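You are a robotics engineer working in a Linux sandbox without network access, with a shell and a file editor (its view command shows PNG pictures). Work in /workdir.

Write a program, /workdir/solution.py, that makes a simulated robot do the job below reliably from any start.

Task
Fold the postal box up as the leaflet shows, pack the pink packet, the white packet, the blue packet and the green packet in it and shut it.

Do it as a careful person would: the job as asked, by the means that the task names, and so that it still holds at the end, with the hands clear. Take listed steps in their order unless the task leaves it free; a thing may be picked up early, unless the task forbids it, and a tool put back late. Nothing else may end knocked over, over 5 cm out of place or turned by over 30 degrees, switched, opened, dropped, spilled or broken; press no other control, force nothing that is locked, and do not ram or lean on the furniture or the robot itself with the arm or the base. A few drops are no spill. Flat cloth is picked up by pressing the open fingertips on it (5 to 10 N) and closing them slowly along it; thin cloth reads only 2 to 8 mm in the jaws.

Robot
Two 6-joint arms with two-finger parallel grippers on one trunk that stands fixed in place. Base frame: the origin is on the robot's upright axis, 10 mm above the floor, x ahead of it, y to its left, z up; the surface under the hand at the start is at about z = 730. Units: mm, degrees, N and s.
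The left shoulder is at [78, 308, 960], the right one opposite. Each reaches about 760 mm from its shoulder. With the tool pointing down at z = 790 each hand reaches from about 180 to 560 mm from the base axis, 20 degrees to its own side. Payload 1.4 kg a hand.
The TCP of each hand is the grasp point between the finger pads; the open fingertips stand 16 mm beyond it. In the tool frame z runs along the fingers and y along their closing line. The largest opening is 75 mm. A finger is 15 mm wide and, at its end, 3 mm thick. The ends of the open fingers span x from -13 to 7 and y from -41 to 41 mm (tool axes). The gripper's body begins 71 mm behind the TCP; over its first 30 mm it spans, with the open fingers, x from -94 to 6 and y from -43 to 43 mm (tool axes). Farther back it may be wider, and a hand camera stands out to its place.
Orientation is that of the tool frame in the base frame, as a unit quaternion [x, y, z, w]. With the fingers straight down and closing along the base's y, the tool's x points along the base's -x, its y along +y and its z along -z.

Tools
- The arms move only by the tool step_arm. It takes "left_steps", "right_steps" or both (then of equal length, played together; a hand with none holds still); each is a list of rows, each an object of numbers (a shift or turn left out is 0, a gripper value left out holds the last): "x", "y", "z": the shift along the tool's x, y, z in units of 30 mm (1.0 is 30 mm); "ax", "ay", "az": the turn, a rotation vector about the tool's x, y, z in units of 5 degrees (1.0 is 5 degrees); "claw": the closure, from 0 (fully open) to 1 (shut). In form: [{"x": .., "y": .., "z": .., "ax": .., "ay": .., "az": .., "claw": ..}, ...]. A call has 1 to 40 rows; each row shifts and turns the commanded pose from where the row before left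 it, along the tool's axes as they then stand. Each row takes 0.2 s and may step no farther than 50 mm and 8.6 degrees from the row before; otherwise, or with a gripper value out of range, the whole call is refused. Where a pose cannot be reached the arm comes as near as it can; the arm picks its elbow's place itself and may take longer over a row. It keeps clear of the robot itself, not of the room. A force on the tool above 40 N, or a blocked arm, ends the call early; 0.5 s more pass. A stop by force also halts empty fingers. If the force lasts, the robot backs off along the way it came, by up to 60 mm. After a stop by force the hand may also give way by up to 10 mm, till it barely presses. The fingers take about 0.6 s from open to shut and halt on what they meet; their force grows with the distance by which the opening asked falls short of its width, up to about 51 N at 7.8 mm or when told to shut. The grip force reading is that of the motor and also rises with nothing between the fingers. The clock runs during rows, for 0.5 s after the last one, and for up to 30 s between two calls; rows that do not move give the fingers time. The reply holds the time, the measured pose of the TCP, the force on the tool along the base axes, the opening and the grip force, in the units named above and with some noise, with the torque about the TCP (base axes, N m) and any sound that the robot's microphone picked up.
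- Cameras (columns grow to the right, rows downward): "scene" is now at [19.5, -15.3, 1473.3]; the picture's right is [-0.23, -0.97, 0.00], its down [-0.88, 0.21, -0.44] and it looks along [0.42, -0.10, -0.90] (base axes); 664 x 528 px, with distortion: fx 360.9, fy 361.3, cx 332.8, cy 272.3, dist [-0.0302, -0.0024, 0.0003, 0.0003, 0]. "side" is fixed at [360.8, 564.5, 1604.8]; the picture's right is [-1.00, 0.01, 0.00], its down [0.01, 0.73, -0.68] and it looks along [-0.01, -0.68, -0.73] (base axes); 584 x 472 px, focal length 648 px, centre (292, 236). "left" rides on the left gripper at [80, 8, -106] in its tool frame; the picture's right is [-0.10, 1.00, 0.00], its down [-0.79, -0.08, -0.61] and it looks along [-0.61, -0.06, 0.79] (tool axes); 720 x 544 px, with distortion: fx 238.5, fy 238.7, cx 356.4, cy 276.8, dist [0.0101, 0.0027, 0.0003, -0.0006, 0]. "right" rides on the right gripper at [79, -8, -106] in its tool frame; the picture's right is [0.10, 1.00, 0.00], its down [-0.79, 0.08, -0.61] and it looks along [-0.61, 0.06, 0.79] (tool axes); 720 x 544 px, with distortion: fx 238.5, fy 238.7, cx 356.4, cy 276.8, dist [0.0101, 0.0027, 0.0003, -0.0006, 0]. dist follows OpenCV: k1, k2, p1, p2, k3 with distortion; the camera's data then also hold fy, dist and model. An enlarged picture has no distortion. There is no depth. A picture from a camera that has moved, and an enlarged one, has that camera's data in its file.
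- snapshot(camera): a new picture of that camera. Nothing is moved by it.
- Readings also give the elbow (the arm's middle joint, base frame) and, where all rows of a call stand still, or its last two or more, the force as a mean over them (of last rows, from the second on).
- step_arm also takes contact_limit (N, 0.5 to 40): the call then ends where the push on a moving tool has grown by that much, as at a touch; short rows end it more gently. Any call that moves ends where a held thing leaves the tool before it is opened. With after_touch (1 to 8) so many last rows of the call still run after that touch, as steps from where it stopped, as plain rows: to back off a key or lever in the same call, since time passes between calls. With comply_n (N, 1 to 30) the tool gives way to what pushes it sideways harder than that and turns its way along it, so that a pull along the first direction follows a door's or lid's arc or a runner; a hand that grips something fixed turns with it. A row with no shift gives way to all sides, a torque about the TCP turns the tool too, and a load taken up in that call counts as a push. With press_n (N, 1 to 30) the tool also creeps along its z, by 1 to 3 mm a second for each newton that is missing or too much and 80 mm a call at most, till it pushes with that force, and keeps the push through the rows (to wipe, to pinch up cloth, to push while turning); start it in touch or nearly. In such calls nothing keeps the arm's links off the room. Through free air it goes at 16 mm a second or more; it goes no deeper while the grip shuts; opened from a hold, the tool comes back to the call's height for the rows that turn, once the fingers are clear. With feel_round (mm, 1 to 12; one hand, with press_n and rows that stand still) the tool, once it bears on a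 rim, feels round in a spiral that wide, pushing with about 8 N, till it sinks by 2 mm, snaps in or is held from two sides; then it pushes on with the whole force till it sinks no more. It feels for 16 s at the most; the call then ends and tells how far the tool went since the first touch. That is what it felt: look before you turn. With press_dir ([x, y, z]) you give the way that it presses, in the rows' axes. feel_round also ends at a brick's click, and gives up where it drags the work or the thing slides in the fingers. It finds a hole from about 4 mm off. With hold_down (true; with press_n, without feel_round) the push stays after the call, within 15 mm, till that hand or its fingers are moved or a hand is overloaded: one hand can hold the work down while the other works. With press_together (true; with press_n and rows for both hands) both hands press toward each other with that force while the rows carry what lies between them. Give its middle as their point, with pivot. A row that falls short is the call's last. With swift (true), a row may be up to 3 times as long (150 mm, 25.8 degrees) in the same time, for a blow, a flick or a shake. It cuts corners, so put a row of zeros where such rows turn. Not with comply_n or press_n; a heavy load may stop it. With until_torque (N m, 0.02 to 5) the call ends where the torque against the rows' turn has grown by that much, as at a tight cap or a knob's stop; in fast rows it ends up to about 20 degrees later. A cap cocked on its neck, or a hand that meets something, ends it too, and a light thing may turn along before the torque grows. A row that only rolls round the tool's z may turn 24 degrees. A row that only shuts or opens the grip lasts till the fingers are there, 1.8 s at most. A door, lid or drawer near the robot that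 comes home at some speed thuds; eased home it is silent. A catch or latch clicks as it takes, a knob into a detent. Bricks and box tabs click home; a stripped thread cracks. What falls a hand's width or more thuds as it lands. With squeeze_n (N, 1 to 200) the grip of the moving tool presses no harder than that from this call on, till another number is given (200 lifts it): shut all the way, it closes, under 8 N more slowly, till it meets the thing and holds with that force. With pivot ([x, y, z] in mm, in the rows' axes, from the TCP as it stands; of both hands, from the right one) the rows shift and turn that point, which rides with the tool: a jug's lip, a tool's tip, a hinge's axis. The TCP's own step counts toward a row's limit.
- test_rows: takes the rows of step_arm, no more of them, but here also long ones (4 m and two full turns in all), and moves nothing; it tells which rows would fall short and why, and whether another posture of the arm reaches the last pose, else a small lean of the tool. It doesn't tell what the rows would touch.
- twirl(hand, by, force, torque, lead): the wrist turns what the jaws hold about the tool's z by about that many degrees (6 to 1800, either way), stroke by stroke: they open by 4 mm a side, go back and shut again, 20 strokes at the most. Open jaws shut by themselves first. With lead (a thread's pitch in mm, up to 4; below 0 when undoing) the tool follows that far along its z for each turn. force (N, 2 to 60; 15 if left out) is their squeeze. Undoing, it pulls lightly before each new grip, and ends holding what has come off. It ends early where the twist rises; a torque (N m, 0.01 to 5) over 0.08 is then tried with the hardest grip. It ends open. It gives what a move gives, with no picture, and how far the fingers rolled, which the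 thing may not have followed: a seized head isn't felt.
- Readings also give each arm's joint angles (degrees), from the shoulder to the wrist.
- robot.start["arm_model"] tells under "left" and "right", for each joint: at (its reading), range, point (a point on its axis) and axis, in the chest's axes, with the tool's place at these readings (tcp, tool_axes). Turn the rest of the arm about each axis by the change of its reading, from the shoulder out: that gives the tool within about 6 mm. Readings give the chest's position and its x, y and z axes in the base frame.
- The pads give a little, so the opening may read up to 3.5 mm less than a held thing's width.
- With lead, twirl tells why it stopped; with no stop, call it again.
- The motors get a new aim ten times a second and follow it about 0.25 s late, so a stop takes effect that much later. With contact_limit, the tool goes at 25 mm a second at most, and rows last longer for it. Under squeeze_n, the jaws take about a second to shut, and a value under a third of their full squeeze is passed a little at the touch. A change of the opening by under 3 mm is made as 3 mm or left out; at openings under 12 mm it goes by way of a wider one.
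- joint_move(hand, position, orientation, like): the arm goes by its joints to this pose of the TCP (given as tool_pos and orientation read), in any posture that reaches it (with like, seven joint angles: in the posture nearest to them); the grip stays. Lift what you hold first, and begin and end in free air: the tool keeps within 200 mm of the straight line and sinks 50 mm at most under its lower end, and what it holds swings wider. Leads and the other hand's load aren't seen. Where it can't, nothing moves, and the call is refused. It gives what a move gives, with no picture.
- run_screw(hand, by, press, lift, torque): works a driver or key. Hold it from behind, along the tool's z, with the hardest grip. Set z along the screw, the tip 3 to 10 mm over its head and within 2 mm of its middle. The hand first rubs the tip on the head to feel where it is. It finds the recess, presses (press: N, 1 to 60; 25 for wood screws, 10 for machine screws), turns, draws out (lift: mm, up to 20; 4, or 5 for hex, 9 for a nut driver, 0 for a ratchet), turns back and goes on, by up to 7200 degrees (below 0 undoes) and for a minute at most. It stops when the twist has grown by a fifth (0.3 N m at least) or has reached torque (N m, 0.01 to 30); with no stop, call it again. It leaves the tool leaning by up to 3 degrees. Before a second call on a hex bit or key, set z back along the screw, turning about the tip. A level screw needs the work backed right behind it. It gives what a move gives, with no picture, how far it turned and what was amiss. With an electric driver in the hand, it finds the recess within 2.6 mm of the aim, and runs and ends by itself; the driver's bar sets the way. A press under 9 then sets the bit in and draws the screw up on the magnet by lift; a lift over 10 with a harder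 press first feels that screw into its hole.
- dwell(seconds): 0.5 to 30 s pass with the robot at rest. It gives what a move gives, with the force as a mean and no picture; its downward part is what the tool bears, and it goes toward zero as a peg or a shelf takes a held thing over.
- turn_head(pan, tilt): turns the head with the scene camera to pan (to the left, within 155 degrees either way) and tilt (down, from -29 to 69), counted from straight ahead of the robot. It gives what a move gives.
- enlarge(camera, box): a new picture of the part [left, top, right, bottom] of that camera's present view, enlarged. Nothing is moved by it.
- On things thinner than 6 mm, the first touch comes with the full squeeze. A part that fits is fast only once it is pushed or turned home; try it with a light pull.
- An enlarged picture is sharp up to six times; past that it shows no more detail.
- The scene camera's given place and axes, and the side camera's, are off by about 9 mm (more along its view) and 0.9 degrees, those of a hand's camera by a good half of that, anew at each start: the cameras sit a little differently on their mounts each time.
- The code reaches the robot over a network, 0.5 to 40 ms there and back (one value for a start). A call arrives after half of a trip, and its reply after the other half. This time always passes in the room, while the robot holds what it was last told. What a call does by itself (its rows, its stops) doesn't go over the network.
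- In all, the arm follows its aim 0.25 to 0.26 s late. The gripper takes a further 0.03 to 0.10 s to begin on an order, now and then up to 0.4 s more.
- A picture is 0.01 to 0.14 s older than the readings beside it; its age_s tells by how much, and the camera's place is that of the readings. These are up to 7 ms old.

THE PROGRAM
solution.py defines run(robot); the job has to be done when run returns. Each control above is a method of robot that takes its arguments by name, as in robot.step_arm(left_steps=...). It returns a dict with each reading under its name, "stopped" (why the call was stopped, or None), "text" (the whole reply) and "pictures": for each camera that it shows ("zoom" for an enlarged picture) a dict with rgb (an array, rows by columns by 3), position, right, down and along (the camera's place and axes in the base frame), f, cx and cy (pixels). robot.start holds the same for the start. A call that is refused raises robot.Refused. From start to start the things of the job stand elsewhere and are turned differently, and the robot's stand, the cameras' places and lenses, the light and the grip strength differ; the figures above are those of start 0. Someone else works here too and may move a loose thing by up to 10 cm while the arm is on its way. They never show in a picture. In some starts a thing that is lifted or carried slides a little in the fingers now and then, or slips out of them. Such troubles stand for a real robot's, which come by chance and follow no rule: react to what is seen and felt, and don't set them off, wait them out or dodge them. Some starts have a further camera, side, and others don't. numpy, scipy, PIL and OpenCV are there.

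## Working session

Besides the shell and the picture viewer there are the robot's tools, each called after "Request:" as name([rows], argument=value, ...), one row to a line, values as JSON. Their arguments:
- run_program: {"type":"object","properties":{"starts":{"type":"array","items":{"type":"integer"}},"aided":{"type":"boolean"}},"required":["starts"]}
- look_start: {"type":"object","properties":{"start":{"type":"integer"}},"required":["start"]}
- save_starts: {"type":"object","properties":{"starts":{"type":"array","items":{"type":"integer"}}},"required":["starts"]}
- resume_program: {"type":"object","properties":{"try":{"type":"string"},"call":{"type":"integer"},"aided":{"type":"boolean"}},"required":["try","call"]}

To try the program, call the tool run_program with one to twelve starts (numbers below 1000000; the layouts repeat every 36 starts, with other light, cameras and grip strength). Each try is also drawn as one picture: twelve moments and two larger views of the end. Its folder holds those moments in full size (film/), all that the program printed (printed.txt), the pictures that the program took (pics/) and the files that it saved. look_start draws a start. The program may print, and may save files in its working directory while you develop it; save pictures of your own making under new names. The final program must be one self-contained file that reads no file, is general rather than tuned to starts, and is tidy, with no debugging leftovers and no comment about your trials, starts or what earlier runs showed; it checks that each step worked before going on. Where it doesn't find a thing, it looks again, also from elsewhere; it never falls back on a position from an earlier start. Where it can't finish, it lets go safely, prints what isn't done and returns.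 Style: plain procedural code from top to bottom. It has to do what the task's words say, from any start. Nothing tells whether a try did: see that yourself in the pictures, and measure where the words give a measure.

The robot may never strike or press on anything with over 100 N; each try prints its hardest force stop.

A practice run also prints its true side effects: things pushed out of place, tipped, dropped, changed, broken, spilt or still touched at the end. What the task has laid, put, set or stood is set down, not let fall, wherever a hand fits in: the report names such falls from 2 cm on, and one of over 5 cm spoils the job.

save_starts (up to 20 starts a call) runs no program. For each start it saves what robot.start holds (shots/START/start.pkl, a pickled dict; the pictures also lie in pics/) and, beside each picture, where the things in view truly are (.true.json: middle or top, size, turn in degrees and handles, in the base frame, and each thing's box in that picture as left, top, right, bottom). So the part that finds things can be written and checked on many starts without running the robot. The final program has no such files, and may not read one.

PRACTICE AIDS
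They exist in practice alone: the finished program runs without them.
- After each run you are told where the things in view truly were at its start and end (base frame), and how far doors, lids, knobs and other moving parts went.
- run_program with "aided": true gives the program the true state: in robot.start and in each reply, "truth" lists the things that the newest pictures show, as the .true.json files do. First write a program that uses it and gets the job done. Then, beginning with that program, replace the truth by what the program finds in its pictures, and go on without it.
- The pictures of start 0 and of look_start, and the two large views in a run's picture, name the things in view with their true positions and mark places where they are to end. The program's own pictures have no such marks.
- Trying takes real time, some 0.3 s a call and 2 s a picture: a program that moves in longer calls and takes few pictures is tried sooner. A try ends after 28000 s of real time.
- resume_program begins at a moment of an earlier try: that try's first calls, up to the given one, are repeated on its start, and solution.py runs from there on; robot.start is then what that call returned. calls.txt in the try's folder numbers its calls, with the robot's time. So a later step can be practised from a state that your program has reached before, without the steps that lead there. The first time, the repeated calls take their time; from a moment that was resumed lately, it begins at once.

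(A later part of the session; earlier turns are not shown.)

Request:
run_program(starts=[408,409,410,411,412,413,414,415,416,417,418,419])

```text
start 408: the program ran to its end; ended at 2125 s after 1017 calls; force stops 1, the hardest at 40 N; side effects: none; picture: runs/144_start408/film.png
truly, at the start (base frame, mm): postal box middle [384.0, -5.0, 740.0], turned 130.0 degrees; packet middle [499.0, 366.0, 752.0], turned 20.0 degrees; postal box inside top [383.0, -7.0, 742.0], turned 130.0 degrees; packet middle [560.0, 291.0, 748.0], turned 94.0 degrees; packet middle [660.0, 144.0, 749.0], turned -8.0 degrees; packet middle [648.0, 254.0, 753.0], turned 132.0 degrees; postal box back wall middle [295.0, -80.0, 740.0], turned to -0.0 degrees (shut 90.0, open 0.0); postal box right back ear middle [212.0, 21.0, 740.0], turned to 0.0 degrees (shut 90.0, open 0.0); postal box lid middle [211.0, -150.0, 740.0], turned to 0.0 degrees (shut 90.0, open 0.0); postal box right lid wing middle [131.0, -60.0, 740.0], turned to 0.0 degrees (shut 90.0, open 0.0); postal box right side middle [301.0, 95.0, 740.0], turned to 0.0 degrees (shut 90.0, open 0.0); postal box left back ear middle [379.0, -179.0, 740.0], turned to 0.0 degrees (shut 90.0, open 0.0); postal box left lid wing middle [286.0, -245.0, 740.0], turned to 0.0 degrees (shut 90.0, open 0.0); postal box left side middle [468.0, -106.0, 740.0], turned to 0.0 degrees (shut 90.0, open 0.0); postal box lid flap middle [129.0, -218.0, 740.0], turned to 0.0 degrees (shut 90.0, open 0.0); postal box front wall middle [473.0, 69.0, 740.0], turned to -0.0 degrees (shut 90.0, open 0.0)
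truly, at the end (base frame, mm): postal box middle [535.0, 118.0, 740.0], turned 150.0 degrees; packet middle [501.0, 160.0, 755.0], turned -28.0 degrees; postal box inside top [534.0, 116.0, 742.0], turned 150.0 degrees; packet middle [548.0, 55.0, 751.0], turned 151.0 degrees; packet middle [477.0, 94.0, 752.0], turned -29.0 degrees; packet middle [598.0, 111.0, 756.0], turned 151.0 degrees; plywood divider middle [98.0, -687.0, 797.0], turned -126.0 degrees; plywood divider middle [76.0, -718.0, 797.0], turned -126.0 degrees; plywood divider middle [54.0, -749.0, 797.0], turned -126.0 degrees; postal box leaflet middle [585.0, -334.0, 871.0], turned -141.0 degrees
truly, parts that move: postal box back wall turns from 90 (shut) to 0 (open) degrees: -0 at the start, -0.7 to 90.5 on the way, 87.4 at the end; postal box right back ear turns from 90 (shut) to 0 (open) degrees: 0 at the start, -7.5 to 156.8 on the way, 89.6 at the end; postal box lid turns from 90 (shut) to 0 (open) degrees: 0 at the start, -1.5 to 94.7 on the way, 94.7 at the end; postal box right lid wing turns from 90 (shut) to 0 (open) degrees: 0 at the start, 0 to 172 on the way, 88.3 at the end; postal box right side turns from 90 (shut) to 0 (open) degrees: 0 at the start, 0 to 138.1 on the way, 89.6 at the end; postal box left back ear turns from 90 (shut) to 0 (open) degrees: 0 at the start, -6.1 to 157.2 on the way, 89.6 at the end; postal box left lid wing turns from 90 (shut) to 0 (open) degrees: 0 at the start, 0 to 171.8 on the way, 87.8 at the end; postal box left side turns from 90 (shut) to 0 (open) degrees: 0 at the start, 0 to 137.5 on the way, 89.2 at the end
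The box is folded, packed and shut.

start 409: the program ran to its end; ended at 2558 s after 1172 calls; force stops 0; side effects: none; picture: runs/144_start409/film.png
truly, at the start (base frame, mm): postal box middle [302.0, -118.0, 741.0], turned 142.0 degrees; packet middle [433.0, 180.0, 752.0], turned -145.0 degrees; postal box inside top [301.0, -119.0, 742.0], turned 142.0 degrees; packet middle [535.0, 95.0, 749.0], turned -155.0 degrees; packet middle [638.0, 7.0, 750.0], turned 125.0 degrees; packet middle [565.0, -122.0, 753.0], turned -13.0 degrees; postal box front wall middle [373.0, -26.0, 741.0], turned to -0.0 degrees (shut 90.0, open 0.0); postal box back wall middle [231.0, -209.0, 741.0], turned to -0.0 degrees (shut 90.0, open 0.0); postal box left side middle [405.0, -198.0, 741.0], turned to 0.0 degrees (shut 90.0, open 0.0); postal box right side middle [199.0, -37.0, 741.0], turned to 0.0 degrees (shut 90.0, open 0.0); postal box wall top middle [390.0, -4.0, 741.0], turned to -0.0 degrees (shut 90.0, open 0.0); postal box right front ear middle [271.0, 55.0, 741.0], turned to -0.0 degrees (shut 90.0, open 0.0); postal box inner wall middle [406.0, 17.0, 741.0], turned to 0.0 degrees (shut 90.0, open 0.0); postal box left front ear middle [477.0, -105.0, 741.0], turned to -0.0 degrees (shut 90.0, open 0.0); postal box left back ear middle [334.0, -289.0, 741.0], turned to 0.0 degrees (shut 90.0, open 0.0); postal box right back ear middle [128.0, -129.0, 741.0], turned to 0.0 degrees (shut 90.0, open 0.0)
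truly, at the end (base frame, mm): postal box middle [407.0, 30.0, 741.0], turned 158.0 degrees; packet middle [373.0, 67.0, 756.0], turned 159.0 degrees; postal box inside top [406.0, 29.0, 742.0], turned 158.0 degrees; packet middle [427.0, -29.0, 752.0], turned 164.0 degrees; packet middle [347.0, 5.0, 753.0], turned 161.0 degrees; packet middle [462.0, 30.0, 757.0], turned -21.0 degrees; postal box leaflet middle [550.0, -390.0, 872.0], turned -139.0 degrees
truly, parts that move: postal box front wall turns from 90 (shut) to 0 (open) degrees: -0 at the start, -1.7 to 92.9 on the way, 89.5 at the end; postal box back wall turns from 90 (shut) to 0 (open) degrees: -0 at the start, -2.8 to 90.5 on the way, 87.5 at the end; postal box left side turns from 90 (shut) to 0 (open) degrees: 0 at the start, 0 to 138.9 on the way, 89.4 at the end; postal box right side turns from 90 (shut) to 0 (open) degrees: 0 at the start, 0 to 137.7 on the way, 90 at the end; postal box wall top turns from 90 (shut) to 0 (open) degrees: -0 at the start, -3.5 to 93 on the way, 78.8 at the end; postal box right front ear turns from 90 (shut) to 0 (open) degrees: -0 at the start, -6.6 to 146.7 on the way, 89.6 at the end; postal box inner wall turns from 90 (shut) to 0 (open) degrees: 0 at the start, 0 to 109.9 on the way, 100.2 at the end; postal box left front ear turns from 90 (shut) to 0 (open) degrees: -0 at the start, -9.1 to 146.4 on the way, 89.6 at the end
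The box is folded, packed and shut.

start 410: the program ran to its end; ended at 2539 s after 1231 calls; force stops 0; side effects: none; picture: runs/144_start410/film.png
truly, at the start (base frame, mm): postal box middle [380.0, -173.0, 739.0], turned 145.0 degrees; packet middle [517.0, 187.0, 750.0], turned -162.0 degrees; postal box inside top [379.0, -174.0, 740.0], turned 145.0 degrees; packet middle [606.0, 260.0, 747.0], turned 172.0 degrees; packet middle [618.0, 116.0, 748.0], turned -74.0 degrees; packet middle [652.0, -1.0, 751.0], turned -48.0 degrees; postal box right side middle [273.0, -98.0, 739.0], turned to 0.0 degrees (shut 90.0, open 0.0); postal box right back ear middle [207.0, -192.0, 739.0], turned to 0.0 degrees (shut 90.0, open 0.0); postal box right front ear middle [341.0, -2.0, 739.0], turned to -0.0 degrees (shut 90.0, open 0.0); postal box back wall middle [313.0, -268.0, 739.0], turned to -0.0 degrees (shut 90.0, open 0.0); postal box front wall middle [447.0, -78.0, 739.0], turned to -0.0 degrees (shut 90.0, open 0.0); postal box wall top middle [463.0, -56.0, 739.0], turned to -0.0 degrees (shut 90.0, open 0.0); postal box right lid wing middle [149.0, -291.0, 739.0], turned to 0.0 degrees (shut 90.0, open 0.0); postal box inner wall middle [478.0, -34.0, 739.0], turned to 0.0 degrees (shut 90.0, open 0.0); postal box lid middle [250.0, -358.0, 739.0], turned to 0.0 degrees (shut 90.0, open 0.0); postal box left side middle [487.0, -248.0, 739.0], turned to 0.0 degrees (shut 90.0, open 0.0)
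truly, at the end (base frame, mm): postal box middle [406.0, 31.0, 739.0], turned 169.0 degrees; packet middle [452.0, 48.0, 753.0], turned 169.0 degrees; postal box inside top [406.0, 30.0, 740.0], turned 169.0 degrees; packet middle [367.0, 66.0, 750.0], turned 169.0 degrees; packet middle [353.0, -5.0, 751.0], turned 168.0 degrees; packet middle [445.0, -22.0, 754.0], turned -11.0 degrees; postal box leaflet middle [553.0, -446.0, 870.0], turned -134.0 degrees
truly, parts that move: postal box right side turns from 90 (shut) to 0 (open) degrees: 0 at the start, 0 to 137.5 on the way, 89.5 at the end; postal box right back ear turns from 90 (shut) to 0 (open) degrees: 0 at the start, -6.2 to 157 on the way, 89.4 at the end; postal box right front ear turns from 90 (shut) to 0 (open) degrees: -0 at the start, -6.2 to 146.4 on the way, 89.6 at the end; postal box back wall turns from 90 (shut) to 0 (open) degrees: -0 at the start, -1 to 90.5 on the way, 87.4 at the end; postal box front wall turns from 90 (shut) to 0 (open) degrees: -0 at the start, -0.1 to 93.2 on the way, 89.5 at the end; postal box wall top turns from 90 (shut) to 0 (open) degrees: -0 at the start, -0.1 to 105.4 on the way, 79.9 at the end; postal box right lid wing turns from 90 (shut) to 0 (open) degrees: 0 at the start, 0 to 172 on the way, 89.3 at the end; postal box inner wall turns from 90 (shut) to 0 (open) degrees: 0 at the start, -0.3 to 101.9 on the way, 99.1 at the end
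The box is folded, packed and shut.

start 411: the program ran to its end; ended at 2439 s after 1147 calls; force stops 0; side effects: none; picture: runs/144_start411/film.png
truly, at the start (base frame, mm): postal box middle [306.0, -191.0, 732.0], turned 147.0 degrees; packet middle [511.0, 233.0, 743.0], turned 125.0 degrees; postal box inside top [305.0, -192.0, 733.0], turned 147.0 degrees; packet middle [546.0, 91.0, 740.0], turned 92.0 degrees; packet middle [688.0, -56.0, 741.0], turned -137.0 degrees; packet middle [587.0, -9.0, 744.0], turned 38.0 degrees; postal box front wall middle [369.0, -93.0, 732.0], turned to -0.0 degrees (shut 90.0, open 0.0); postal box wall top middle [383.0, -70.0, 732.0], turned to -0.0 degrees (shut 90.0, open 0.0); postal box left side middle [416.0, -261.0, 732.0], turned to 0.0 degrees (shut 90.0, open 0.0); postal box left front ear middle [480.0, -162.0, 732.0], turned to -0.0 degrees (shut 90.0, open 0.0); postal box inner wall middle [398.0, -48.0, 732.0], turned to 0.0 degrees (shut 90.0, open 0.0); postal box right side middle [196.0, -121.0, 732.0], turned to 0.0 degrees (shut 90.0, open 0.0); postal box right front ear middle [260.0, -22.0, 732.0], turned to -0.0 degrees (shut 90.0, open 0.0); postal box back wall middle [244.0, -289.0, 732.0], turned to -0.0 degrees (shut 90.0, open 0.0); postal box left back ear middle [354.0, -358.0, 732.0], turned to 0.0 degrees (shut 90.0, open 0.0); postal box right back ear middle [134.0, -218.0, 732.0], turned to 0.0 degrees (shut 90.0, open 0.0)
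truly, at the end (base frame, mm): postal box middle [443.0, -2.0, 732.0], turned 167.0 degrees; packet middle [406.0, 32.0, 746.0], turned 166.0 degrees; postal box inside top [442.0, -3.0, 733.0], turned 167.0 degrees; packet middle [487.0, 9.0, 743.0], turned 166.0 degrees; packet middle [395.0, -39.0, 744.0], turned 161.0 degrees; packet middle [479.0, -62.0, 747.0], turned -14.0 degrees; postal box leaflet middle [585.0, -475.0, 863.0], turned -133.0 degrees
truly, parts that move: postal box front wall turns from 90 (shut) to 0 (open) degrees: -0 at the start, -0.1 to 93.5 on the way, 89.5 at the end; postal box wall top turns from 90 (shut) to 0 (open) degrees: -0 at the start, -0 to 105.9 on the way, 80.2 at the end; postal box left side turns from 90 (shut) to 0 (open) degrees: 0 at the start, 0 to 137.5 on the way, 89.3 at the end; postal box left front ear turns from 90 (shut) to 0 (open) degrees: -0 at the start, -6.1 to 146.6 on the way, 89.6 at the end; postal box inner wall turns from 90 (shut) to 0 (open) degrees: 0 at the start, 0 to 103.5 on the way, 98.9 at the end; postal box right side turns from 90 (shut) to 0 (open) degrees: 0 at the start, 0 to 137.9 on the way, 89.6 at the end; postal box right front ear turns from 90 (shut) to 0 (open) degrees: -0 at the start, -7 to 146.6 on the way, 89.6 at the end; postal box back wall turns from 90 (shut) to 0 (open) degrees: -0 at the start, -0.6 to 90.6 on the way, 88.1 at the end
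The box is folded, packed and shut.

start 412: the program ran to its end; ended at 2556 s after 1209 calls; force stops 1, the hardest at 40 N; side effects: none; picture: runs/144_start412/film.png
truly, at the start (base frame, mm): postal box middle [444.0, -130.0, 736.0], turned 110.0 degrees; packet middle [674.0, 49.0, 747.0], turned -99.0 degrees; postal box inside top [443.0, -130.0, 737.0], turned 110.0 degrees; packet middle [516.0, 140.0, 744.0], turned 153.0 degrees; packet middle [631.0, 129.0, 745.0], turned 35.0 degrees; packet middle [607.0, 228.0, 748.0], turned 1.0 degrees; postal box back wall middle [335.0, -170.0, 736.0], turned to -0.0 degrees (shut 90.0, open 0.0); postal box right back ear middle [291.0, -47.0, 736.0], turned to 0.0 degrees (shut 90.0, open 0.0); postal box lid middle [232.0, -208.0, 736.0], turned to 0.0 degrees (shut 90.0, open 0.0); postal box right lid wing middle [187.0, -96.0, 736.0], turned to 0.0 degrees (shut 90.0, open 0.0); postal box right side middle [399.0, -7.0, 736.0], turned to 0.0 degrees (shut 90.0, open 0.0); postal box left back ear middle [381.0, -292.0, 736.0], turned to 0.0 degrees (shut 90.0, open 0.0); postal box left lid wing middle [271.0, -322.0, 736.0], turned to 0.0 degrees (shut 90.0, open 0.0); postal box right front ear middle [509.0, 33.0, 736.0], turned to -0.0 degrees (shut 90.0, open 0.0); postal box lid flap middle [132.0, -245.0, 736.0], turned to 0.0 degrees (shut 90.0, open 0.0); postal box left side middle [489.0, -252.0, 736.0], turned to 0.0 degrees (shut 90.0, open 0.0)
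truly, at the end (base frame, mm): postal box middle [459.0, 34.0, 736.0], turned 167.0 degrees; packet middle [424.0, 66.0, 750.0], turned -17.0 degrees; postal box inside top [459.0, 32.0, 737.0], turned 167.0 degrees; packet middle [508.0, 46.0, 747.0], turned 166.0 degrees; packet middle [405.0, 1.0, 748.0], turned -12.0 degrees; packet middle [495.0, -20.0, 751.0], turned -13.0 degrees
truly, parts that move: postal box back wall turns from 90 (shut) to 0 (open) degrees: -0 at the start, -0.8 to 90.5 on the way, 87.5 at the end; postal box right back ear turns from 90 (shut) to 0 (open) degrees: 0 at the start, -6.8 to 158.5 on the way, 89.5 at the end; postal box lid turns from 90 (shut) to 0 (open) degrees: 0 at the start, -1.7 to 94.7 on the way, 94.7 at the end; postal box right lid wing turns from 90 (shut) to 0 (open) degrees: 0 at the start, 0 to 172 on the way, 88.6 at the end; postal box right side turns from 90 (shut) to 0 (open) degrees: 0 at the start, 0 to 137.8 on the way, 90.7 at the end; postal box left back ear turns from 90 (shut) to 0 (open) degrees: 0 at the start, -5.3 to 159.1 on the way, 89.6 at the end; postal box left lid wing turns from 90 (shut) to 0 (open) degrees: 0 at the start, 0 to 172 on the way, 90.6 at the end; postal box right front ear turns from 90 (shut) to 0 (open) degrees: -0 at the start, -6.9 to 146.6 on the way, 89.6 at the end
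The box is folded, packed and shut.

start 413: the program ran to its end; ended at 2368 s after 1155 calls; force stops 0; side effects: none; picture: runs/144_start413/film.png
truly, at the start (base frame, mm): postal box middle [397.0, -237.0, 748.0], turned 110.0 degrees; packet middle [580.0, 79.0, 759.0], turned 35.0 degrees; postal box inside top [396.0, -237.0, 749.0], turned 110.0 degrees; packet middle [470.0, 22.0, 756.0], turned -46.0 degrees; packet middle [695.0, -110.0, 757.0], turned -172.0 degrees; packet middle [707.0, 33.0, 760.0], turned -35.0 degrees; postal box back wall middle [288.0, -277.0, 748.0], turned to -0.0 degrees (shut 90.0, open 0.0); postal box right back ear middle [244.0, -154.0, 748.0], turned to 0.0 degrees (shut 90.0, open 0.0); postal box lid middle [185.0, -314.0, 748.0], turned to 0.0 degrees (shut 90.0, open 0.0); postal box right side middle [352.0, -114.0, 748.0], turned to 0.0 degrees (shut 90.0, open 0.0); postal box left back ear middle [334.0, -399.0, 748.0], turned to 0.0 degrees (shut 90.0, open 0.0); postal box left side middle [442.0, -360.0, 748.0], turned to 0.0 degrees (shut 90.0, open 0.0); postal box right lid wing middle [140.0, -202.0, 748.0], turned to 0.0 degrees (shut 90.0, open 0.0); postal box left lid wing middle [223.0, -429.0, 748.0], turned to 0.0 degrees (shut 90.0, open 0.0); postal box front wall middle [506.0, -197.0, 748.0], turned to -0.0 degrees (shut 90.0, open 0.0); postal box wall top middle [532.0, -188.0, 748.0], turned to -0.0 degrees (shut 90.0, open 0.0)
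truly, at the end (base frame, mm): postal box middle [456.0, -55.0, 748.0], turned 166.0 degrees; packet middle [405.0, -90.0, 763.0], turned -15.0 degrees; postal box inside top [456.0, -57.0, 749.0], turned 166.0 degrees; packet middle [417.0, -22.0, 759.0], turned -15.0 degrees; packet middle [504.0, -45.0, 760.0], turned 166.0 degrees; packet middle [492.0, -112.0, 764.0], turned -14.0 degrees; postal box leaflet middle [615.0, -436.0, 879.0], turned -137.0 degrees
truly, parts that move: postal box back wall turns from 90 (shut) to 0 (open) degrees: -0 at the start, -3.1 to 90.5 on the way, 87.5 at the end; postal box right back ear turns from 90 (shut) to 0 (open) degrees: 0 at the start, -2.4 to 157.3 on the way, 89.4 at the end; postal box lid turns from 90 (shut) to 0 (open) degrees: 0 at the start, -1 to 94.7 on the way, 94.7 at the end; postal box right side turns from 90 (shut) to 0 (open) degrees: 0 at the start, 0 to 135.6 on the way, 90 at the end; postal box left back ear turns from 90 (shut) to 0 (open) degrees: 0 at the start, -4.6 to 156 on the way, 89.5 at the end; postal box left side turns from 90 (shut) to 0 (open) degrees: 0 at the start, 0 to 136.7 on the way, 89.6 at the end; postal box right lid wing turns from 90 (shut) to 0 (open) degrees: 0 at the start, 0 to 172 on the way, 93.8 at the end; postal box left lid wing turns from 90 (shut) to 0 (open) degrees: 0 at the start, 0 to 171.5 on the way, 89.1 at the end
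The box is folded, packed and shut.

start 414: the program ran to its end; ended at 2419 s after 1145 calls; force stops 0; side effects: none; picture: runs/144_start414/film.png
truly, at the start (base frame, mm): postal box middle [422.0, -133.0, 736.0], turned 136.0 degrees; packet middle [666.0, 305.0, 747.0], turned -129.0 degrees; postal box inside top [420.0, -134.0, 737.0], turned 136.0 degrees; packet middle [537.0, 151.0, 744.0], turned 118.0 degrees; packet middle [604.0, 209.0, 745.0], turned 44.0 degrees; packet middle [671.0, 77.0, 748.0], turned 52.0 degrees; postal box right back ear middle [248.0, -124.0, 736.0], turned to 0.0 degrees (shut 90.0, open 0.0); postal box right side middle [328.0, -42.0, 736.0], turned to 0.0 degrees (shut 90.0, open 0.0); postal box back wall middle [341.0, -216.0, 736.0], turned to -0.0 degrees (shut 90.0, open 0.0); postal box right lid wing middle [175.0, -213.0, 736.0], turned to 0.0 degrees (shut 90.0, open 0.0); postal box lid middle [263.0, -295.0, 736.0], turned to 0.0 degrees (shut 90.0, open 0.0); postal box right front ear middle [411.0, 42.0, 736.0], turned to -0.0 degrees (shut 90.0, open 0.0); postal box front wall middle [503.0, -50.0, 736.0], turned to -0.0 degrees (shut 90.0, open 0.0); postal box left back ear middle [434.0, -307.0, 736.0], turned to 0.0 degrees (shut 90.0, open 0.0); postal box left side middle [515.0, -225.0, 736.0], turned to 0.0 degrees (shut 90.0, open 0.0); postal box wall top middle [522.0, -31.0, 736.0], turned to -0.0 degrees (shut 90.0, open 0.0)
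truly, at the end (base frame, mm): postal box middle [463.0, -102.0, 736.0], turned 156.0 degrees; packet middle [489.0, -161.0, 750.0], turned 159.0 degrees; postal box inside top [463.0, -104.0, 737.0], turned 156.0 degrees; packet middle [514.0, -97.0, 747.0], turned 155.0 degrees; packet middle [431.0, -65.0, 748.0], turned -24.0 degrees; packet middle [408.0, -131.0, 751.0], turned -13.0 degrees; plywood divider middle [99.0, -713.0, 793.0], turned -129.0 degrees; plywood divider middle [76.0, -742.0, 793.0], turned -129.0 degrees; plywood divider middle [52.0, -772.0, 793.0], turned -129.0 degrees
truly, parts that move: postal box right back ear turns from 90 (shut) to 0 (open) degrees: 0 at the start, -7.7 to 158 on the way, 89.4 at the end; postal box right side turns from 90 (shut) to 0 (open) degrees: 0 at the start, 0 to 138.2 on the way, 90.2 at the end; postal box back wall turns from 90 (shut) to 0 (open) degrees: -0 at the start, -1.1 to 90.5 on the way, 87.5 at the end; postal box right lid wing turns from 90 (shut) to 0 (open) degrees: 0 at the start, 0 to 172 on the way, 90.8 at the end; postal box lid turns from 90 (shut) to 0 (open) degrees: 0 at the start, -1.5 to 94.7 on the way, 94.7 at the end; postal box right front ear turns from 90 (shut) to 0 (open) degrees: -0 at the start, -7.7 to 146.4 on the way, 89.6 at the end; postal box front wall turns from 90 (shut) to 0 (open) degrees: -0 at the start, -2 to 91.6 on the way, 89.5 at the end; postal box left back ear turns from 90 (shut) to 0 (open) degrees: 0 at the start, -12.1 to 158.8 on the way, 89.7 at the end
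The box is folded, packed and shut.

start 415: the program ran to its end; ended at 2509 s after 1167 calls; force stops 0; side effects: none; picture: runs/144_start415/film.png
truly, at the start (base frame, mm): postal box middle [373.0, -213.0, 744.0], turned 130.0 degrees; packet middle [735.0, -134.0, 756.0], turned 23.0 degrees; postal box inside top [371.0, -214.0, 746.0], turned 130.0 degrees; packet middle [649.0, -251.0, 752.0], turned -62.0 degrees; packet middle [525.0, 7.0, 753.0], turned -152.0 degrees; packet middle [640.0, -54.0, 757.0], turned 49.0 degrees; postal box back wall middle [284.0, -288.0, 744.0], turned to -0.0 degrees (shut 90.0, open 0.0); postal box right back ear middle [201.0, -187.0, 744.0], turned to 0.0 degrees (shut 90.0, open 0.0); postal box right side middle [289.0, -113.0, 744.0], turned to 0.0 degrees (shut 90.0, open 0.0); postal box left back ear middle [368.0, -387.0, 744.0], turned to 0.0 degrees (shut 90.0, open 0.0); postal box lid middle [199.0, -359.0, 744.0], turned to 0.0 degrees (shut 90.0, open 0.0); postal box left side middle [457.0, -313.0, 744.0], turned to 0.0 degrees (shut 90.0, open 0.0); postal box right lid wing middle [119.0, -268.0, 744.0], turned to 0.0 degrees (shut 90.0, open 0.0); postal box front wall middle [461.0, -139.0, 744.0], turned to -0.0 degrees (shut 90.0, open 0.0); postal box left lid wing middle [274.0, -453.0, 744.0], turned to 0.0 degrees (shut 90.0, open 0.0); postal box wall top middle [482.0, -121.0, 744.0], turned to -0.0 degrees (shut 90.0, open 0.0)
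truly, at the end (base frame, mm): postal box middle [469.0, -51.0, 744.0], turned 160.0 degrees; packet middle [439.0, -18.0, 759.0], turned -21.0 degrees; postal box inside top [468.0, -53.0, 746.0], turned 160.0 degrees; packet middle [516.0, -47.0, 755.0], turned -22.0 degrees; packet middle [411.0, -75.0, 756.0], turned 161.0 degrees; packet middle [506.0, -116.0, 760.0], turned -21.0 degrees; postal box leaflet middle [534.0, -545.0, 876.0], turned -149.0 degrees
truly, parts that move: postal box back wall turns from 90 (shut) to 0 (open) degrees: -0 at the start, -1.3 to 90.5 on the way, 87.5 at the end; postal box right back ear turns from 90 (shut) to 0 (open) degrees: 0 at the start, -9.5 to 156.5 on the way, 89.4 at the end; postal box right side turns from 90 (shut) to 0 (open) degrees: 0 at the start, 0 to 139.1 on the way, 89.6 at the end; postal box left back ear turns from 90 (shut) to 0 (open) degrees: 0 at the start, -3.2 to 152.9 on the way, 89.7 at the end; postal box lid turns from 90 (shut) to 0 (open) degrees: 0 at the start, -1.5 to 94.7 on the way, 94.7 at the end; postal box left side turns from 90 (shut) to 0 (open) degrees: 0 at the start, 0 to 136.1 on the way, 89.5 at the end; postal box right lid wing turns from 90 (shut) to 0 (open) degrees: 0 at the start, 0 to 171.5 on the way, 89 at the end; postal box front wall turns from 90 (shut) to 0 (open) degrees: -0 at the start, -0.2 to 90.9 on the way, 89.5 at the end
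The box is folded, packed and shut.

start 416: the program ran to its end; ended at 2632 s after 1274 calls; force stops 0; side effects: none; picture: runs/144_start416/film.png
truly, at the start (base frame, mm): postal box middle [524.0, -50.0, 738.0], turned 127.0 degrees; packet middle [617.0, 361.0, 750.0], turned -163.0 degrees; postal box inside top [523.0, -51.0, 740.0], turned 127.0 degrees; packet middle [498.0, 195.0, 746.0], turned 49.0 degrees; packet middle [673.0, 246.0, 747.0], turned -139.0 degrees; packet middle [742.0, 85.0, 751.0], turned 173.0 degrees; postal box right lid wing middle [269.0, -94.0, 738.0], turned to 0.0 degrees (shut 90.0, open 0.0); postal box right back ear middle [353.0, -17.0, 738.0], turned to 0.0 degrees (shut 90.0, open 0.0); postal box lid middle [344.0, -188.0, 738.0], turned to 0.0 degrees (shut 90.0, open 0.0); postal box back wall middle [432.0, -121.0, 738.0], turned to -0.0 degrees (shut 90.0, open 0.0); postal box right side middle [445.0, 53.0, 738.0], turned to 0.0 degrees (shut 90.0, open 0.0); postal box lid flap middle [260.0, -252.0, 738.0], turned to 0.0 degrees (shut 90.0, open 0.0); postal box right front ear middle [538.0, 125.0, 738.0], turned to -0.0 degrees (shut 90.0, open 0.0); postal box left lid wing middle [415.0, -286.0, 738.0], turned to 0.0 degrees (shut 90.0, open 0.0); postal box left back ear middle [512.0, -224.0, 738.0], turned to 0.0 degrees (shut 90.0, open 0.0); postal box left side middle [604.0, -154.0, 738.0], turned to 0.0 degrees (shut 90.0, open 0.0)
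truly, at the end (base frame, mm): postal box middle [439.0, -5.0, 738.0], turned 168.0 degrees; packet middle [404.0, 25.0, 753.0], turned 166.0 degrees; postal box inside top [439.0, -6.0, 740.0], turned 168.0 degrees; packet middle [384.0, -40.0, 749.0], turned -9.0 degrees; packet middle [484.0, 8.0, 750.0], turned 168.0 degrees; packet middle [479.0, -61.0, 754.0], turned 168.0 degrees; plywood divider middle [131.0, -702.0, 795.0], turned -130.0 degrees; plywood divider middle [107.0, -731.0, 795.0], turned -130.0 degrees; plywood divider middle [82.0, -760.0, 795.0], turned -130.0 degrees
truly, parts that move: postal box right lid wing turns from 90 (shut) to 0 (open) degrees: 0 at the start, 0 to 171.9 on the way, 90 at the end; postal box right back ear turns from 90 (shut) to 0 (open) degrees: 0 at the start, -5.8 to 156 on the way, 89.4 at the end; postal box lid turns from 90 (shut) to 0 (open) degrees: 0 at the start, -1.5 to 94.7 on the way, 94.7 at the end; postal box back wall turns from 90 (shut) to 0 (open) degrees: -0 at the start, -2.8 to 90.5 on the way, 87.5 at the end; postal box right side turns from 90 (shut) to 0 (open) degrees: 0 at the start, 0 to 137.3 on the way, 90 at the end; postal box lid flap turns from 90 (shut) to 0 (open) degrees: 0 at the start, 0 to 120.1 on the way, 85 at the end; postal box right front ear turns from 90 (shut) to 0 (open) degrees: -0 at the start, -5.8 to 146.4 on the way, 89.6 at the end; postal box left lid wing turns from 90 (shut) to 0 (open) degrees: 0 at the start, 0 to 172 on the way, 87.8 at the end
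The box is folded, packed and shut.

start 417: the program ran to its end; ended at 2950 s after 1419 calls; force stops 1, the hardest at 40 N; side effects: none; picture: runs/144_start417/film.png
truly, at the start (base frame, mm): postal box middle [535.0, -253.0, 747.0], turned 170.0 degrees; packet middle [427.0, 64.0, 759.0], turned -11.0 degrees; postal box inside top [535.0, -254.0, 749.0], turned 170.0 degrees; packet middle [367.0, -35.0, 756.0], turned -180.0 degrees; packet middle [420.0, 196.0, 757.0], turned 166.0 degrees; packet middle [547.0, 131.0, 760.0], turned 139.0 degrees; postal box right side middle [407.0, -229.0, 747.0], turned to 0.0 degrees (shut 90.0, open 0.0); postal box right front ear middle [428.0, -114.0, 747.0], turned to -0.0 degrees (shut 90.0, open 0.0); postal box right back ear middle [386.0, -343.0, 747.0], turned to 0.0 degrees (shut 90.0, open 0.0); link lead middle [380.0, 399.0, 749.0]; postal box front wall middle [556.0, -139.0, 747.0], turned to -0.0 degrees (shut 90.0, open 0.0); postal box wall top middle [561.0, -112.0, 747.0], turned to -0.0 degrees (shut 90.0, open 0.0); postal box inner wall middle [566.0, -86.0, 747.0], turned to 0.0 degrees (shut 90.0, open 0.0); postal box back wall middle [514.0, -367.0, 747.0], turned to -0.0 degrees (shut 90.0, open 0.0); link lead middle [391.0, 285.0, 749.0]; link plug middle [481.0, 435.0, 753.0], turned -84.0 degrees
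truly, at the end (base frame, mm): postal box middle [386.0, -32.0, 747.0], turned 178.0 degrees; packet middle [342.0, -8.0, 762.0], turned -1.0 degrees; postal box inside top [386.0, -34.0, 749.0], turned 178.0 degrees; packet middle [429.0, -9.0, 759.0], turned 179.0 degrees; packet middle [427.0, -78.0, 760.0], turned 179.0 degrees; packet middle [344.0, -75.0, 763.0], turned 179.0 degrees; link lead middle [380.0, 399.0, 749.0]; link plug middle [481.0, 435.0, 753.0], turned -84.0 degrees; link lead middle [391.0, 285.0, 749.0]; link plug middle [486.0, 384.0, 753.0], turned -84.0 degrees; link plug middle [493.0, 321.0, 753.0], turned -84.0 degrees
truly, parts that move: postal box right side turns from 90 (shut) to 0 (open) degrees: 0 at the start, 0 to 137.9 on the way, 89.7 at the end; postal box right front ear turns from 90 (shut) to 0 (open) degrees: -0 at the start, -7 to 146.2 on the way, 89.6 at the end; postal box right back ear turns from 90 (shut) to 0 (open) degrees: 0 at the start, -7 to 157.5 on the way, 89.4 at the end; postal box front wall turns from 90 (shut) to 0 (open) degrees: -0 at the start, -0.1 to 95.4 on the way, 89.5 at the end; postal box wall top turns from 90 (shut) to 0 (open) degrees: -0 at the start, -0 to 96.9 on the way, 79.7 at the end; postal box inner wall turns from 90 (shut) to 0 (open) degrees: 0 at the start, 0 to 110 on the way, 99.3 at the end; postal box back wall turns from 90 (shut) to 0 (open) degrees: -0 at the start, -0.8 to 90.5 on the way, 87.5 at the end; postal box right lid wing turns from 90 (shut) to 0 (open) degrees: 0 at the start, 0 to 172 on the way, 92.4 at the end
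The box is folded, packed and shut.

start 418: the program ran to its end; ended at 2567 s after 1171 calls; force stops 1, the hardest at 46 N; side effects: none; picture: runs/144_start418/film.png
truly, at the start (base frame, mm): postal box middle [337.0, -284.0, 737.0], turned 129.0 degrees; packet middle [571.0, 21.0, 748.0], turned -54.0 degrees; postal box inside top [335.0, -286.0, 738.0], turned 129.0 degrees; packet middle [449.0, -28.0, 745.0], turned 18.0 degrees; packet middle [696.0, -99.0, 746.0], turned 148.0 degrees; packet middle [620.0, 140.0, 749.0], turned 165.0 degrees; postal box right side middle [254.0, -183.0, 737.0], turned to 0.0 degrees (shut 90.0, open 0.0); postal box front wall middle [427.0, -211.0, 737.0], turned to -0.0 degrees (shut 90.0, open 0.0); postal box back wall middle [247.0, -358.0, 737.0], turned to -0.0 degrees (shut 90.0, open 0.0); postal box right back ear middle [165.0, -256.0, 737.0], turned to 0.0 degrees (shut 90.0, open 0.0); postal box right front ear middle [345.0, -109.0, 737.0], turned to -0.0 degrees (shut 90.0, open 0.0); postal box wall top middle [448.0, -194.0, 737.0], turned to -0.0 degrees (shut 90.0, open 0.0); postal box inner wall middle [469.0, -177.0, 737.0], turned to 0.0 degrees (shut 90.0, open 0.0); postal box left side middle [419.0, -386.0, 737.0], turned to 0.0 degrees (shut 90.0, open 0.0); postal box left back ear middle [330.0, -458.0, 737.0], turned to 0.0 degrees (shut 90.0, open 0.0); postal box left front ear middle [510.0, -311.0, 737.0], turned to -0.0 degrees (shut 90.0, open 0.0)
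truly, at the end (base frame, mm): postal box middle [401.0, -75.0, 737.0], turned 161.0 degrees; packet middle [366.0, -42.0, 752.0], turned 162.0 degrees; postal box inside top [400.0, -77.0, 738.0], turned 161.0 degrees; packet middle [447.0, -69.0, 748.0], turned -18.0 degrees; packet middle [423.0, -136.0, 749.0], turned 163.0 degrees; packet middle [345.0, -106.0, 753.0], turned 161.0 degrees; postal box leaflet middle [443.0, -557.0, 868.0], turned -144.0 degrees
truly, parts that move: postal box right side turns from 90 (shut) to 0 (open) degrees: 0 at the start, 0 to 140.2 on the way, 90.5 at the end; postal box front wall turns from 90 (shut) to 0 (open) degrees: -0 at the start, -0.2 to 93.7 on the way, 89.5 at the end; postal box back wall turns from 90 (shut) to 0 (open) degrees: -0 at the start, -0.6 to 90.5 on the way, 88 at the end; postal box right back ear turns from 90 (shut) to 0 (open) degrees: 0 at the start, -11.7 to 157 on the way, 89.5 at the end; postal box right front ear turns from 90 (shut) to 0 (open) degrees: -0 at the start, -11.8 to 146.6 on the way, 89.6 at the end; postal box wall top turns from 90 (shut) to 0 (open) degrees: -0 at the start, -0 to 97.3 on the way, 81 at the end; postal box inner wall turns from 90 (shut) to 0 (open) degrees: 0 at the start, 0 to 105 on the way, 98 at the end; postal box left side turns from 90 (shut) to 0 (open) degrees: 0 at the start, 0 to 134.1 on the way, 89.5 at the end
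The box is folded, packed and shut.

start 419: the program ran to its end; ended at 2729 s after 1362 calls; force stops 0; side effects: none; picture: runs/144_start419/film.png
truly, at the start (base frame, mm): postal box middle [322.0, -225.0, 732.0], turned 96.0 degrees; packet middle [668.0, 9.0, 743.0], turned 146.0 degrees; postal box inside top [320.0, -225.0, 733.0], turned 96.0 degrees; packet middle [460.0, 20.0, 740.0], turned -98.0 degrees; packet middle [552.0, -52.0, 741.0], turned 20.0 degrees; packet middle [660.0, -213.0, 744.0], turned -30.0 degrees; postal box left side middle [335.0, -355.0, 732.0], turned to 0.0 degrees (shut 90.0, open 0.0); postal box left back ear middle [221.0, -366.0, 732.0], turned to 0.0 degrees (shut 90.0, open 0.0); postal box back wall middle [207.0, -237.0, 732.0], turned to -0.0 degrees (shut 90.0, open 0.0); postal box left front ear middle [452.0, -343.0, 732.0], turned to -0.0 degrees (shut 90.0, open 0.0); postal box front wall middle [437.0, -213.0, 732.0], turned to -0.0 degrees (shut 90.0, open 0.0); postal box wall top middle [464.0, -210.0, 732.0], turned to -0.0 degrees (shut 90.0, open 0.0); postal box inner wall middle [491.0, -207.0, 732.0], turned to -0.0 degrees (shut 90.0, open 0.0); postal box right side middle [308.0, -95.0, 732.0], turned to 0.0 degrees (shut 90.0, open 0.0); postal box right back ear middle [194.0, -107.0, 732.0], turned to 0.0 degrees (shut 90.0, open 0.0); postal box left lid wing middle [106.0, -368.0, 732.0], turned to 0.0 degrees (shut 90.0, open 0.0)
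truly, at the end (base frame, mm): postal box middle [483.0, -106.0, 732.0], turned 153.0 degrees; packet middle [457.0, -67.0, 747.0], turned 153.0 degrees; postal box inside top [482.0, -108.0, 733.0], turned 153.0 degrees; packet middle [423.0, -127.0, 743.0], turned -28.0 degrees; packet middle [534.0, -107.0, 744.0], turned -25.0 degrees; packet middle [507.0, -172.0, 748.0], turned -27.0 degrees; postal box leaflet middle [490.0, -568.0, 863.0], turned -140.0 degrees
truly, parts that move: postal box left side turns from 90 (shut) to 0 (open) degrees: 0 at the start, 0 to 137.2 on the way, 89.6 at the end; postal box left back ear turns from 90 (shut) to 0 (open) degrees: 0 at the start, -5.5 to 158.6 on the way, 90 at the end; postal box back wall turns from 90 (shut) to 0 (open) degrees: -0 at the start, -0.4 to 90.5 on the way, 88.1 at the end; postal box left front ear turns from 90 (shut) to 0 (open) degrees: -0 at the start, -5.6 to 142.2 on the way, 89.6 at the end; postal box front wall turns from 90 (shut) to 0 (open) degrees: -0 at the start, -0.1 to 94.2 on the way, 89.5 at the end; postal box wall top turns from 90 (shut) to 0 (open) degrees: -0 at the start, -0 to 97.4 on the way, 80.7 at the end; postal box inner wall turns from 90 (shut) to 0 (open) degrees: -0 at the start, -0 to 109.6 on the way, 98.3 at the end; postal box right side turns from 90 (shut) to 0 (open) degrees: 0 at the start, 0 to 137 on the way, 89.6 at the end
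The box is folded, packed and shut.
```

```bash
cd /workdir && python3 dev/ends.py 144; cat dev/ends.py; for s in 408 409 410 411 412 413 414 415 416 417 418 419; do echo "== $s"; cat runs/144_start$s/printed.txt | tail -5; done; ls runs/144_start408
```

```text
# end views of a run: ends.py run
import cv2,glob,numpy as np,sys,json,re
ims=[]
for d in sorted(glob.glob(f'/workdir/runs/{int(sys.argv[1]):03d}_*')):
    f=sorted(glob.glob(d+'/pics/*_zoom.png'),key=lambda p:int(p.split('/')[-1].split('_')[0]))[-1]
    im=cv2.resize(cv2.imread(f),(440,350));cv2.putText(im,d.split('start')[-1],(5,25),0,.8,(0,0,255),2);ims.append(im)
while len(ims)%4: ims.append(0*ims[0])
cv2.imwrite('/tmp/a.png',np.vstack([np.hstack(ims[i:i+4]) for i in range(0,len(ims),4)]))
== 408
The box is folded, packed and shut.
== 409
The box is folded, packed and shut.
== 410
The box is folded, packed and shut.
== 411
The box is folded, packed and shut.
== 412
The box is folded, packed and shut.
== 413
The box is folded, packed and shut.
== 414
The box is folded, packed and shut.
== 415
The box is folded, packed and shut.
== 416
The box is folded, packed and shut.
== 417
The box is folded, packed and shut.
== 418
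The box is folded, packed and shut.
== 419
The box is folded, packed and shut.
calls.txt
film
film.png
pics
printed.txt
solution.py
```

View /tmp/a.png

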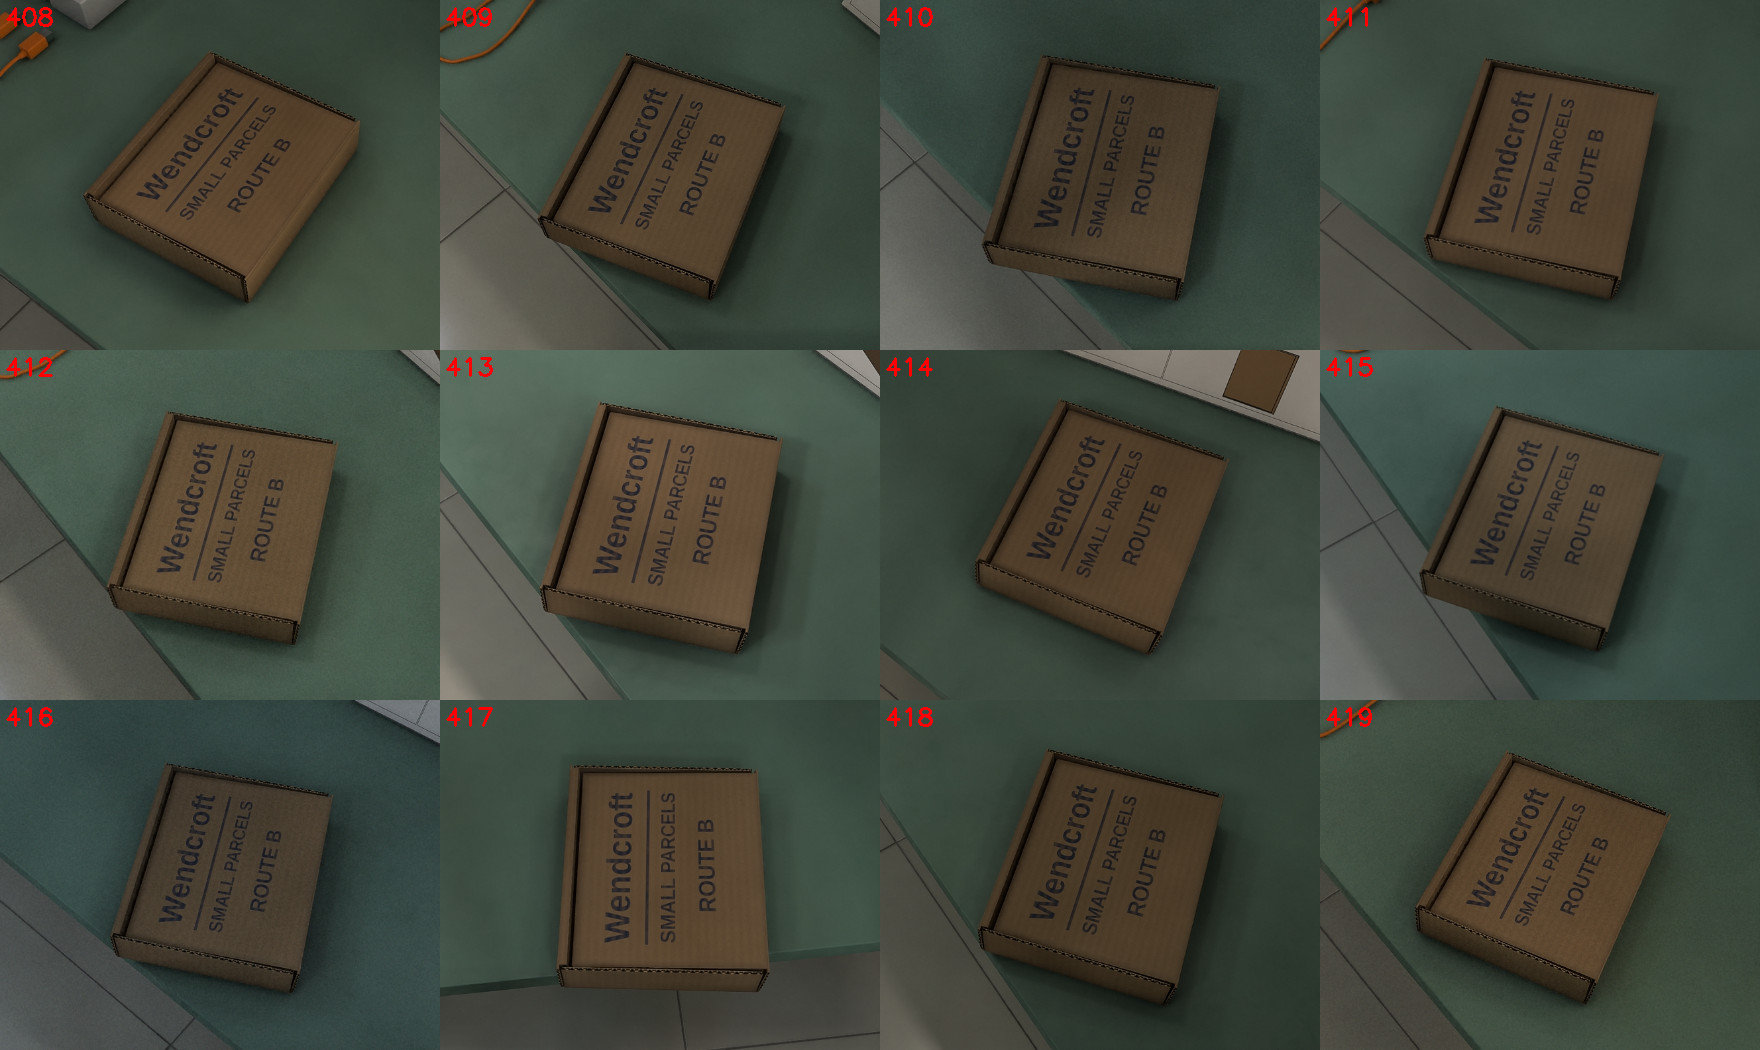

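View /workdir/runs/144_start417/film.png

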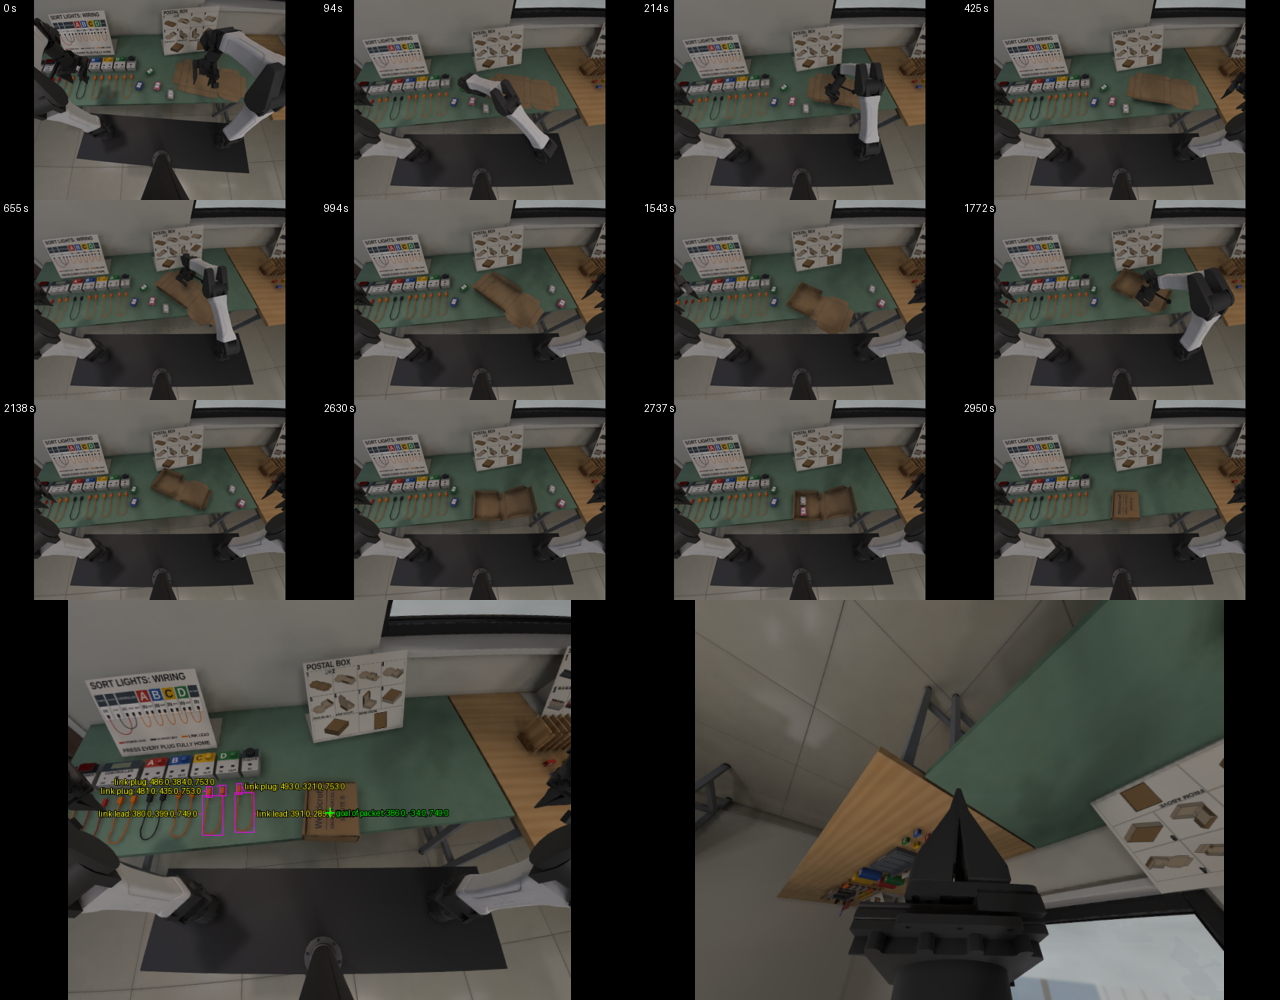

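```bash
cd /workdir && head -20 runs/144_start417/calls.txt | cut -c1-220; echo; for s in 408 409 410 411 412 413 414 415 416 417 418 419; do echo "== $s"; grep -i "left the\|thud\|slip\|force\b" runs/144_start$s/calls.txt | cut -c1-200 | head -8; done
```

```text
1 2.6 s step_arm
2 7.3 s step_arm
3 8.4 s turn_head
4 9.4 s turn_head
5 9.4 s snapshot
6 9.7 s enlarge
7 10.9 s step_arm
8 12.0 s step_arm
9 12.0 s snapshot
10 12.2 s snapshot
11 12.5 s snapshot
12 14.2 s step_arm
13 22.7 s step_arm
14 23.8 s dwell
15 23.8 s snapshot
16 26.5 s step_arm
17 27.5 s dwell
18 27.6 s snapshot
19 29.6 s step_arm
20 30.6 s dwell

== 408
== 409
== 410
== 411
== 412
== 413
== 414
== 415
== 416
== 417
== 418
== 419
```

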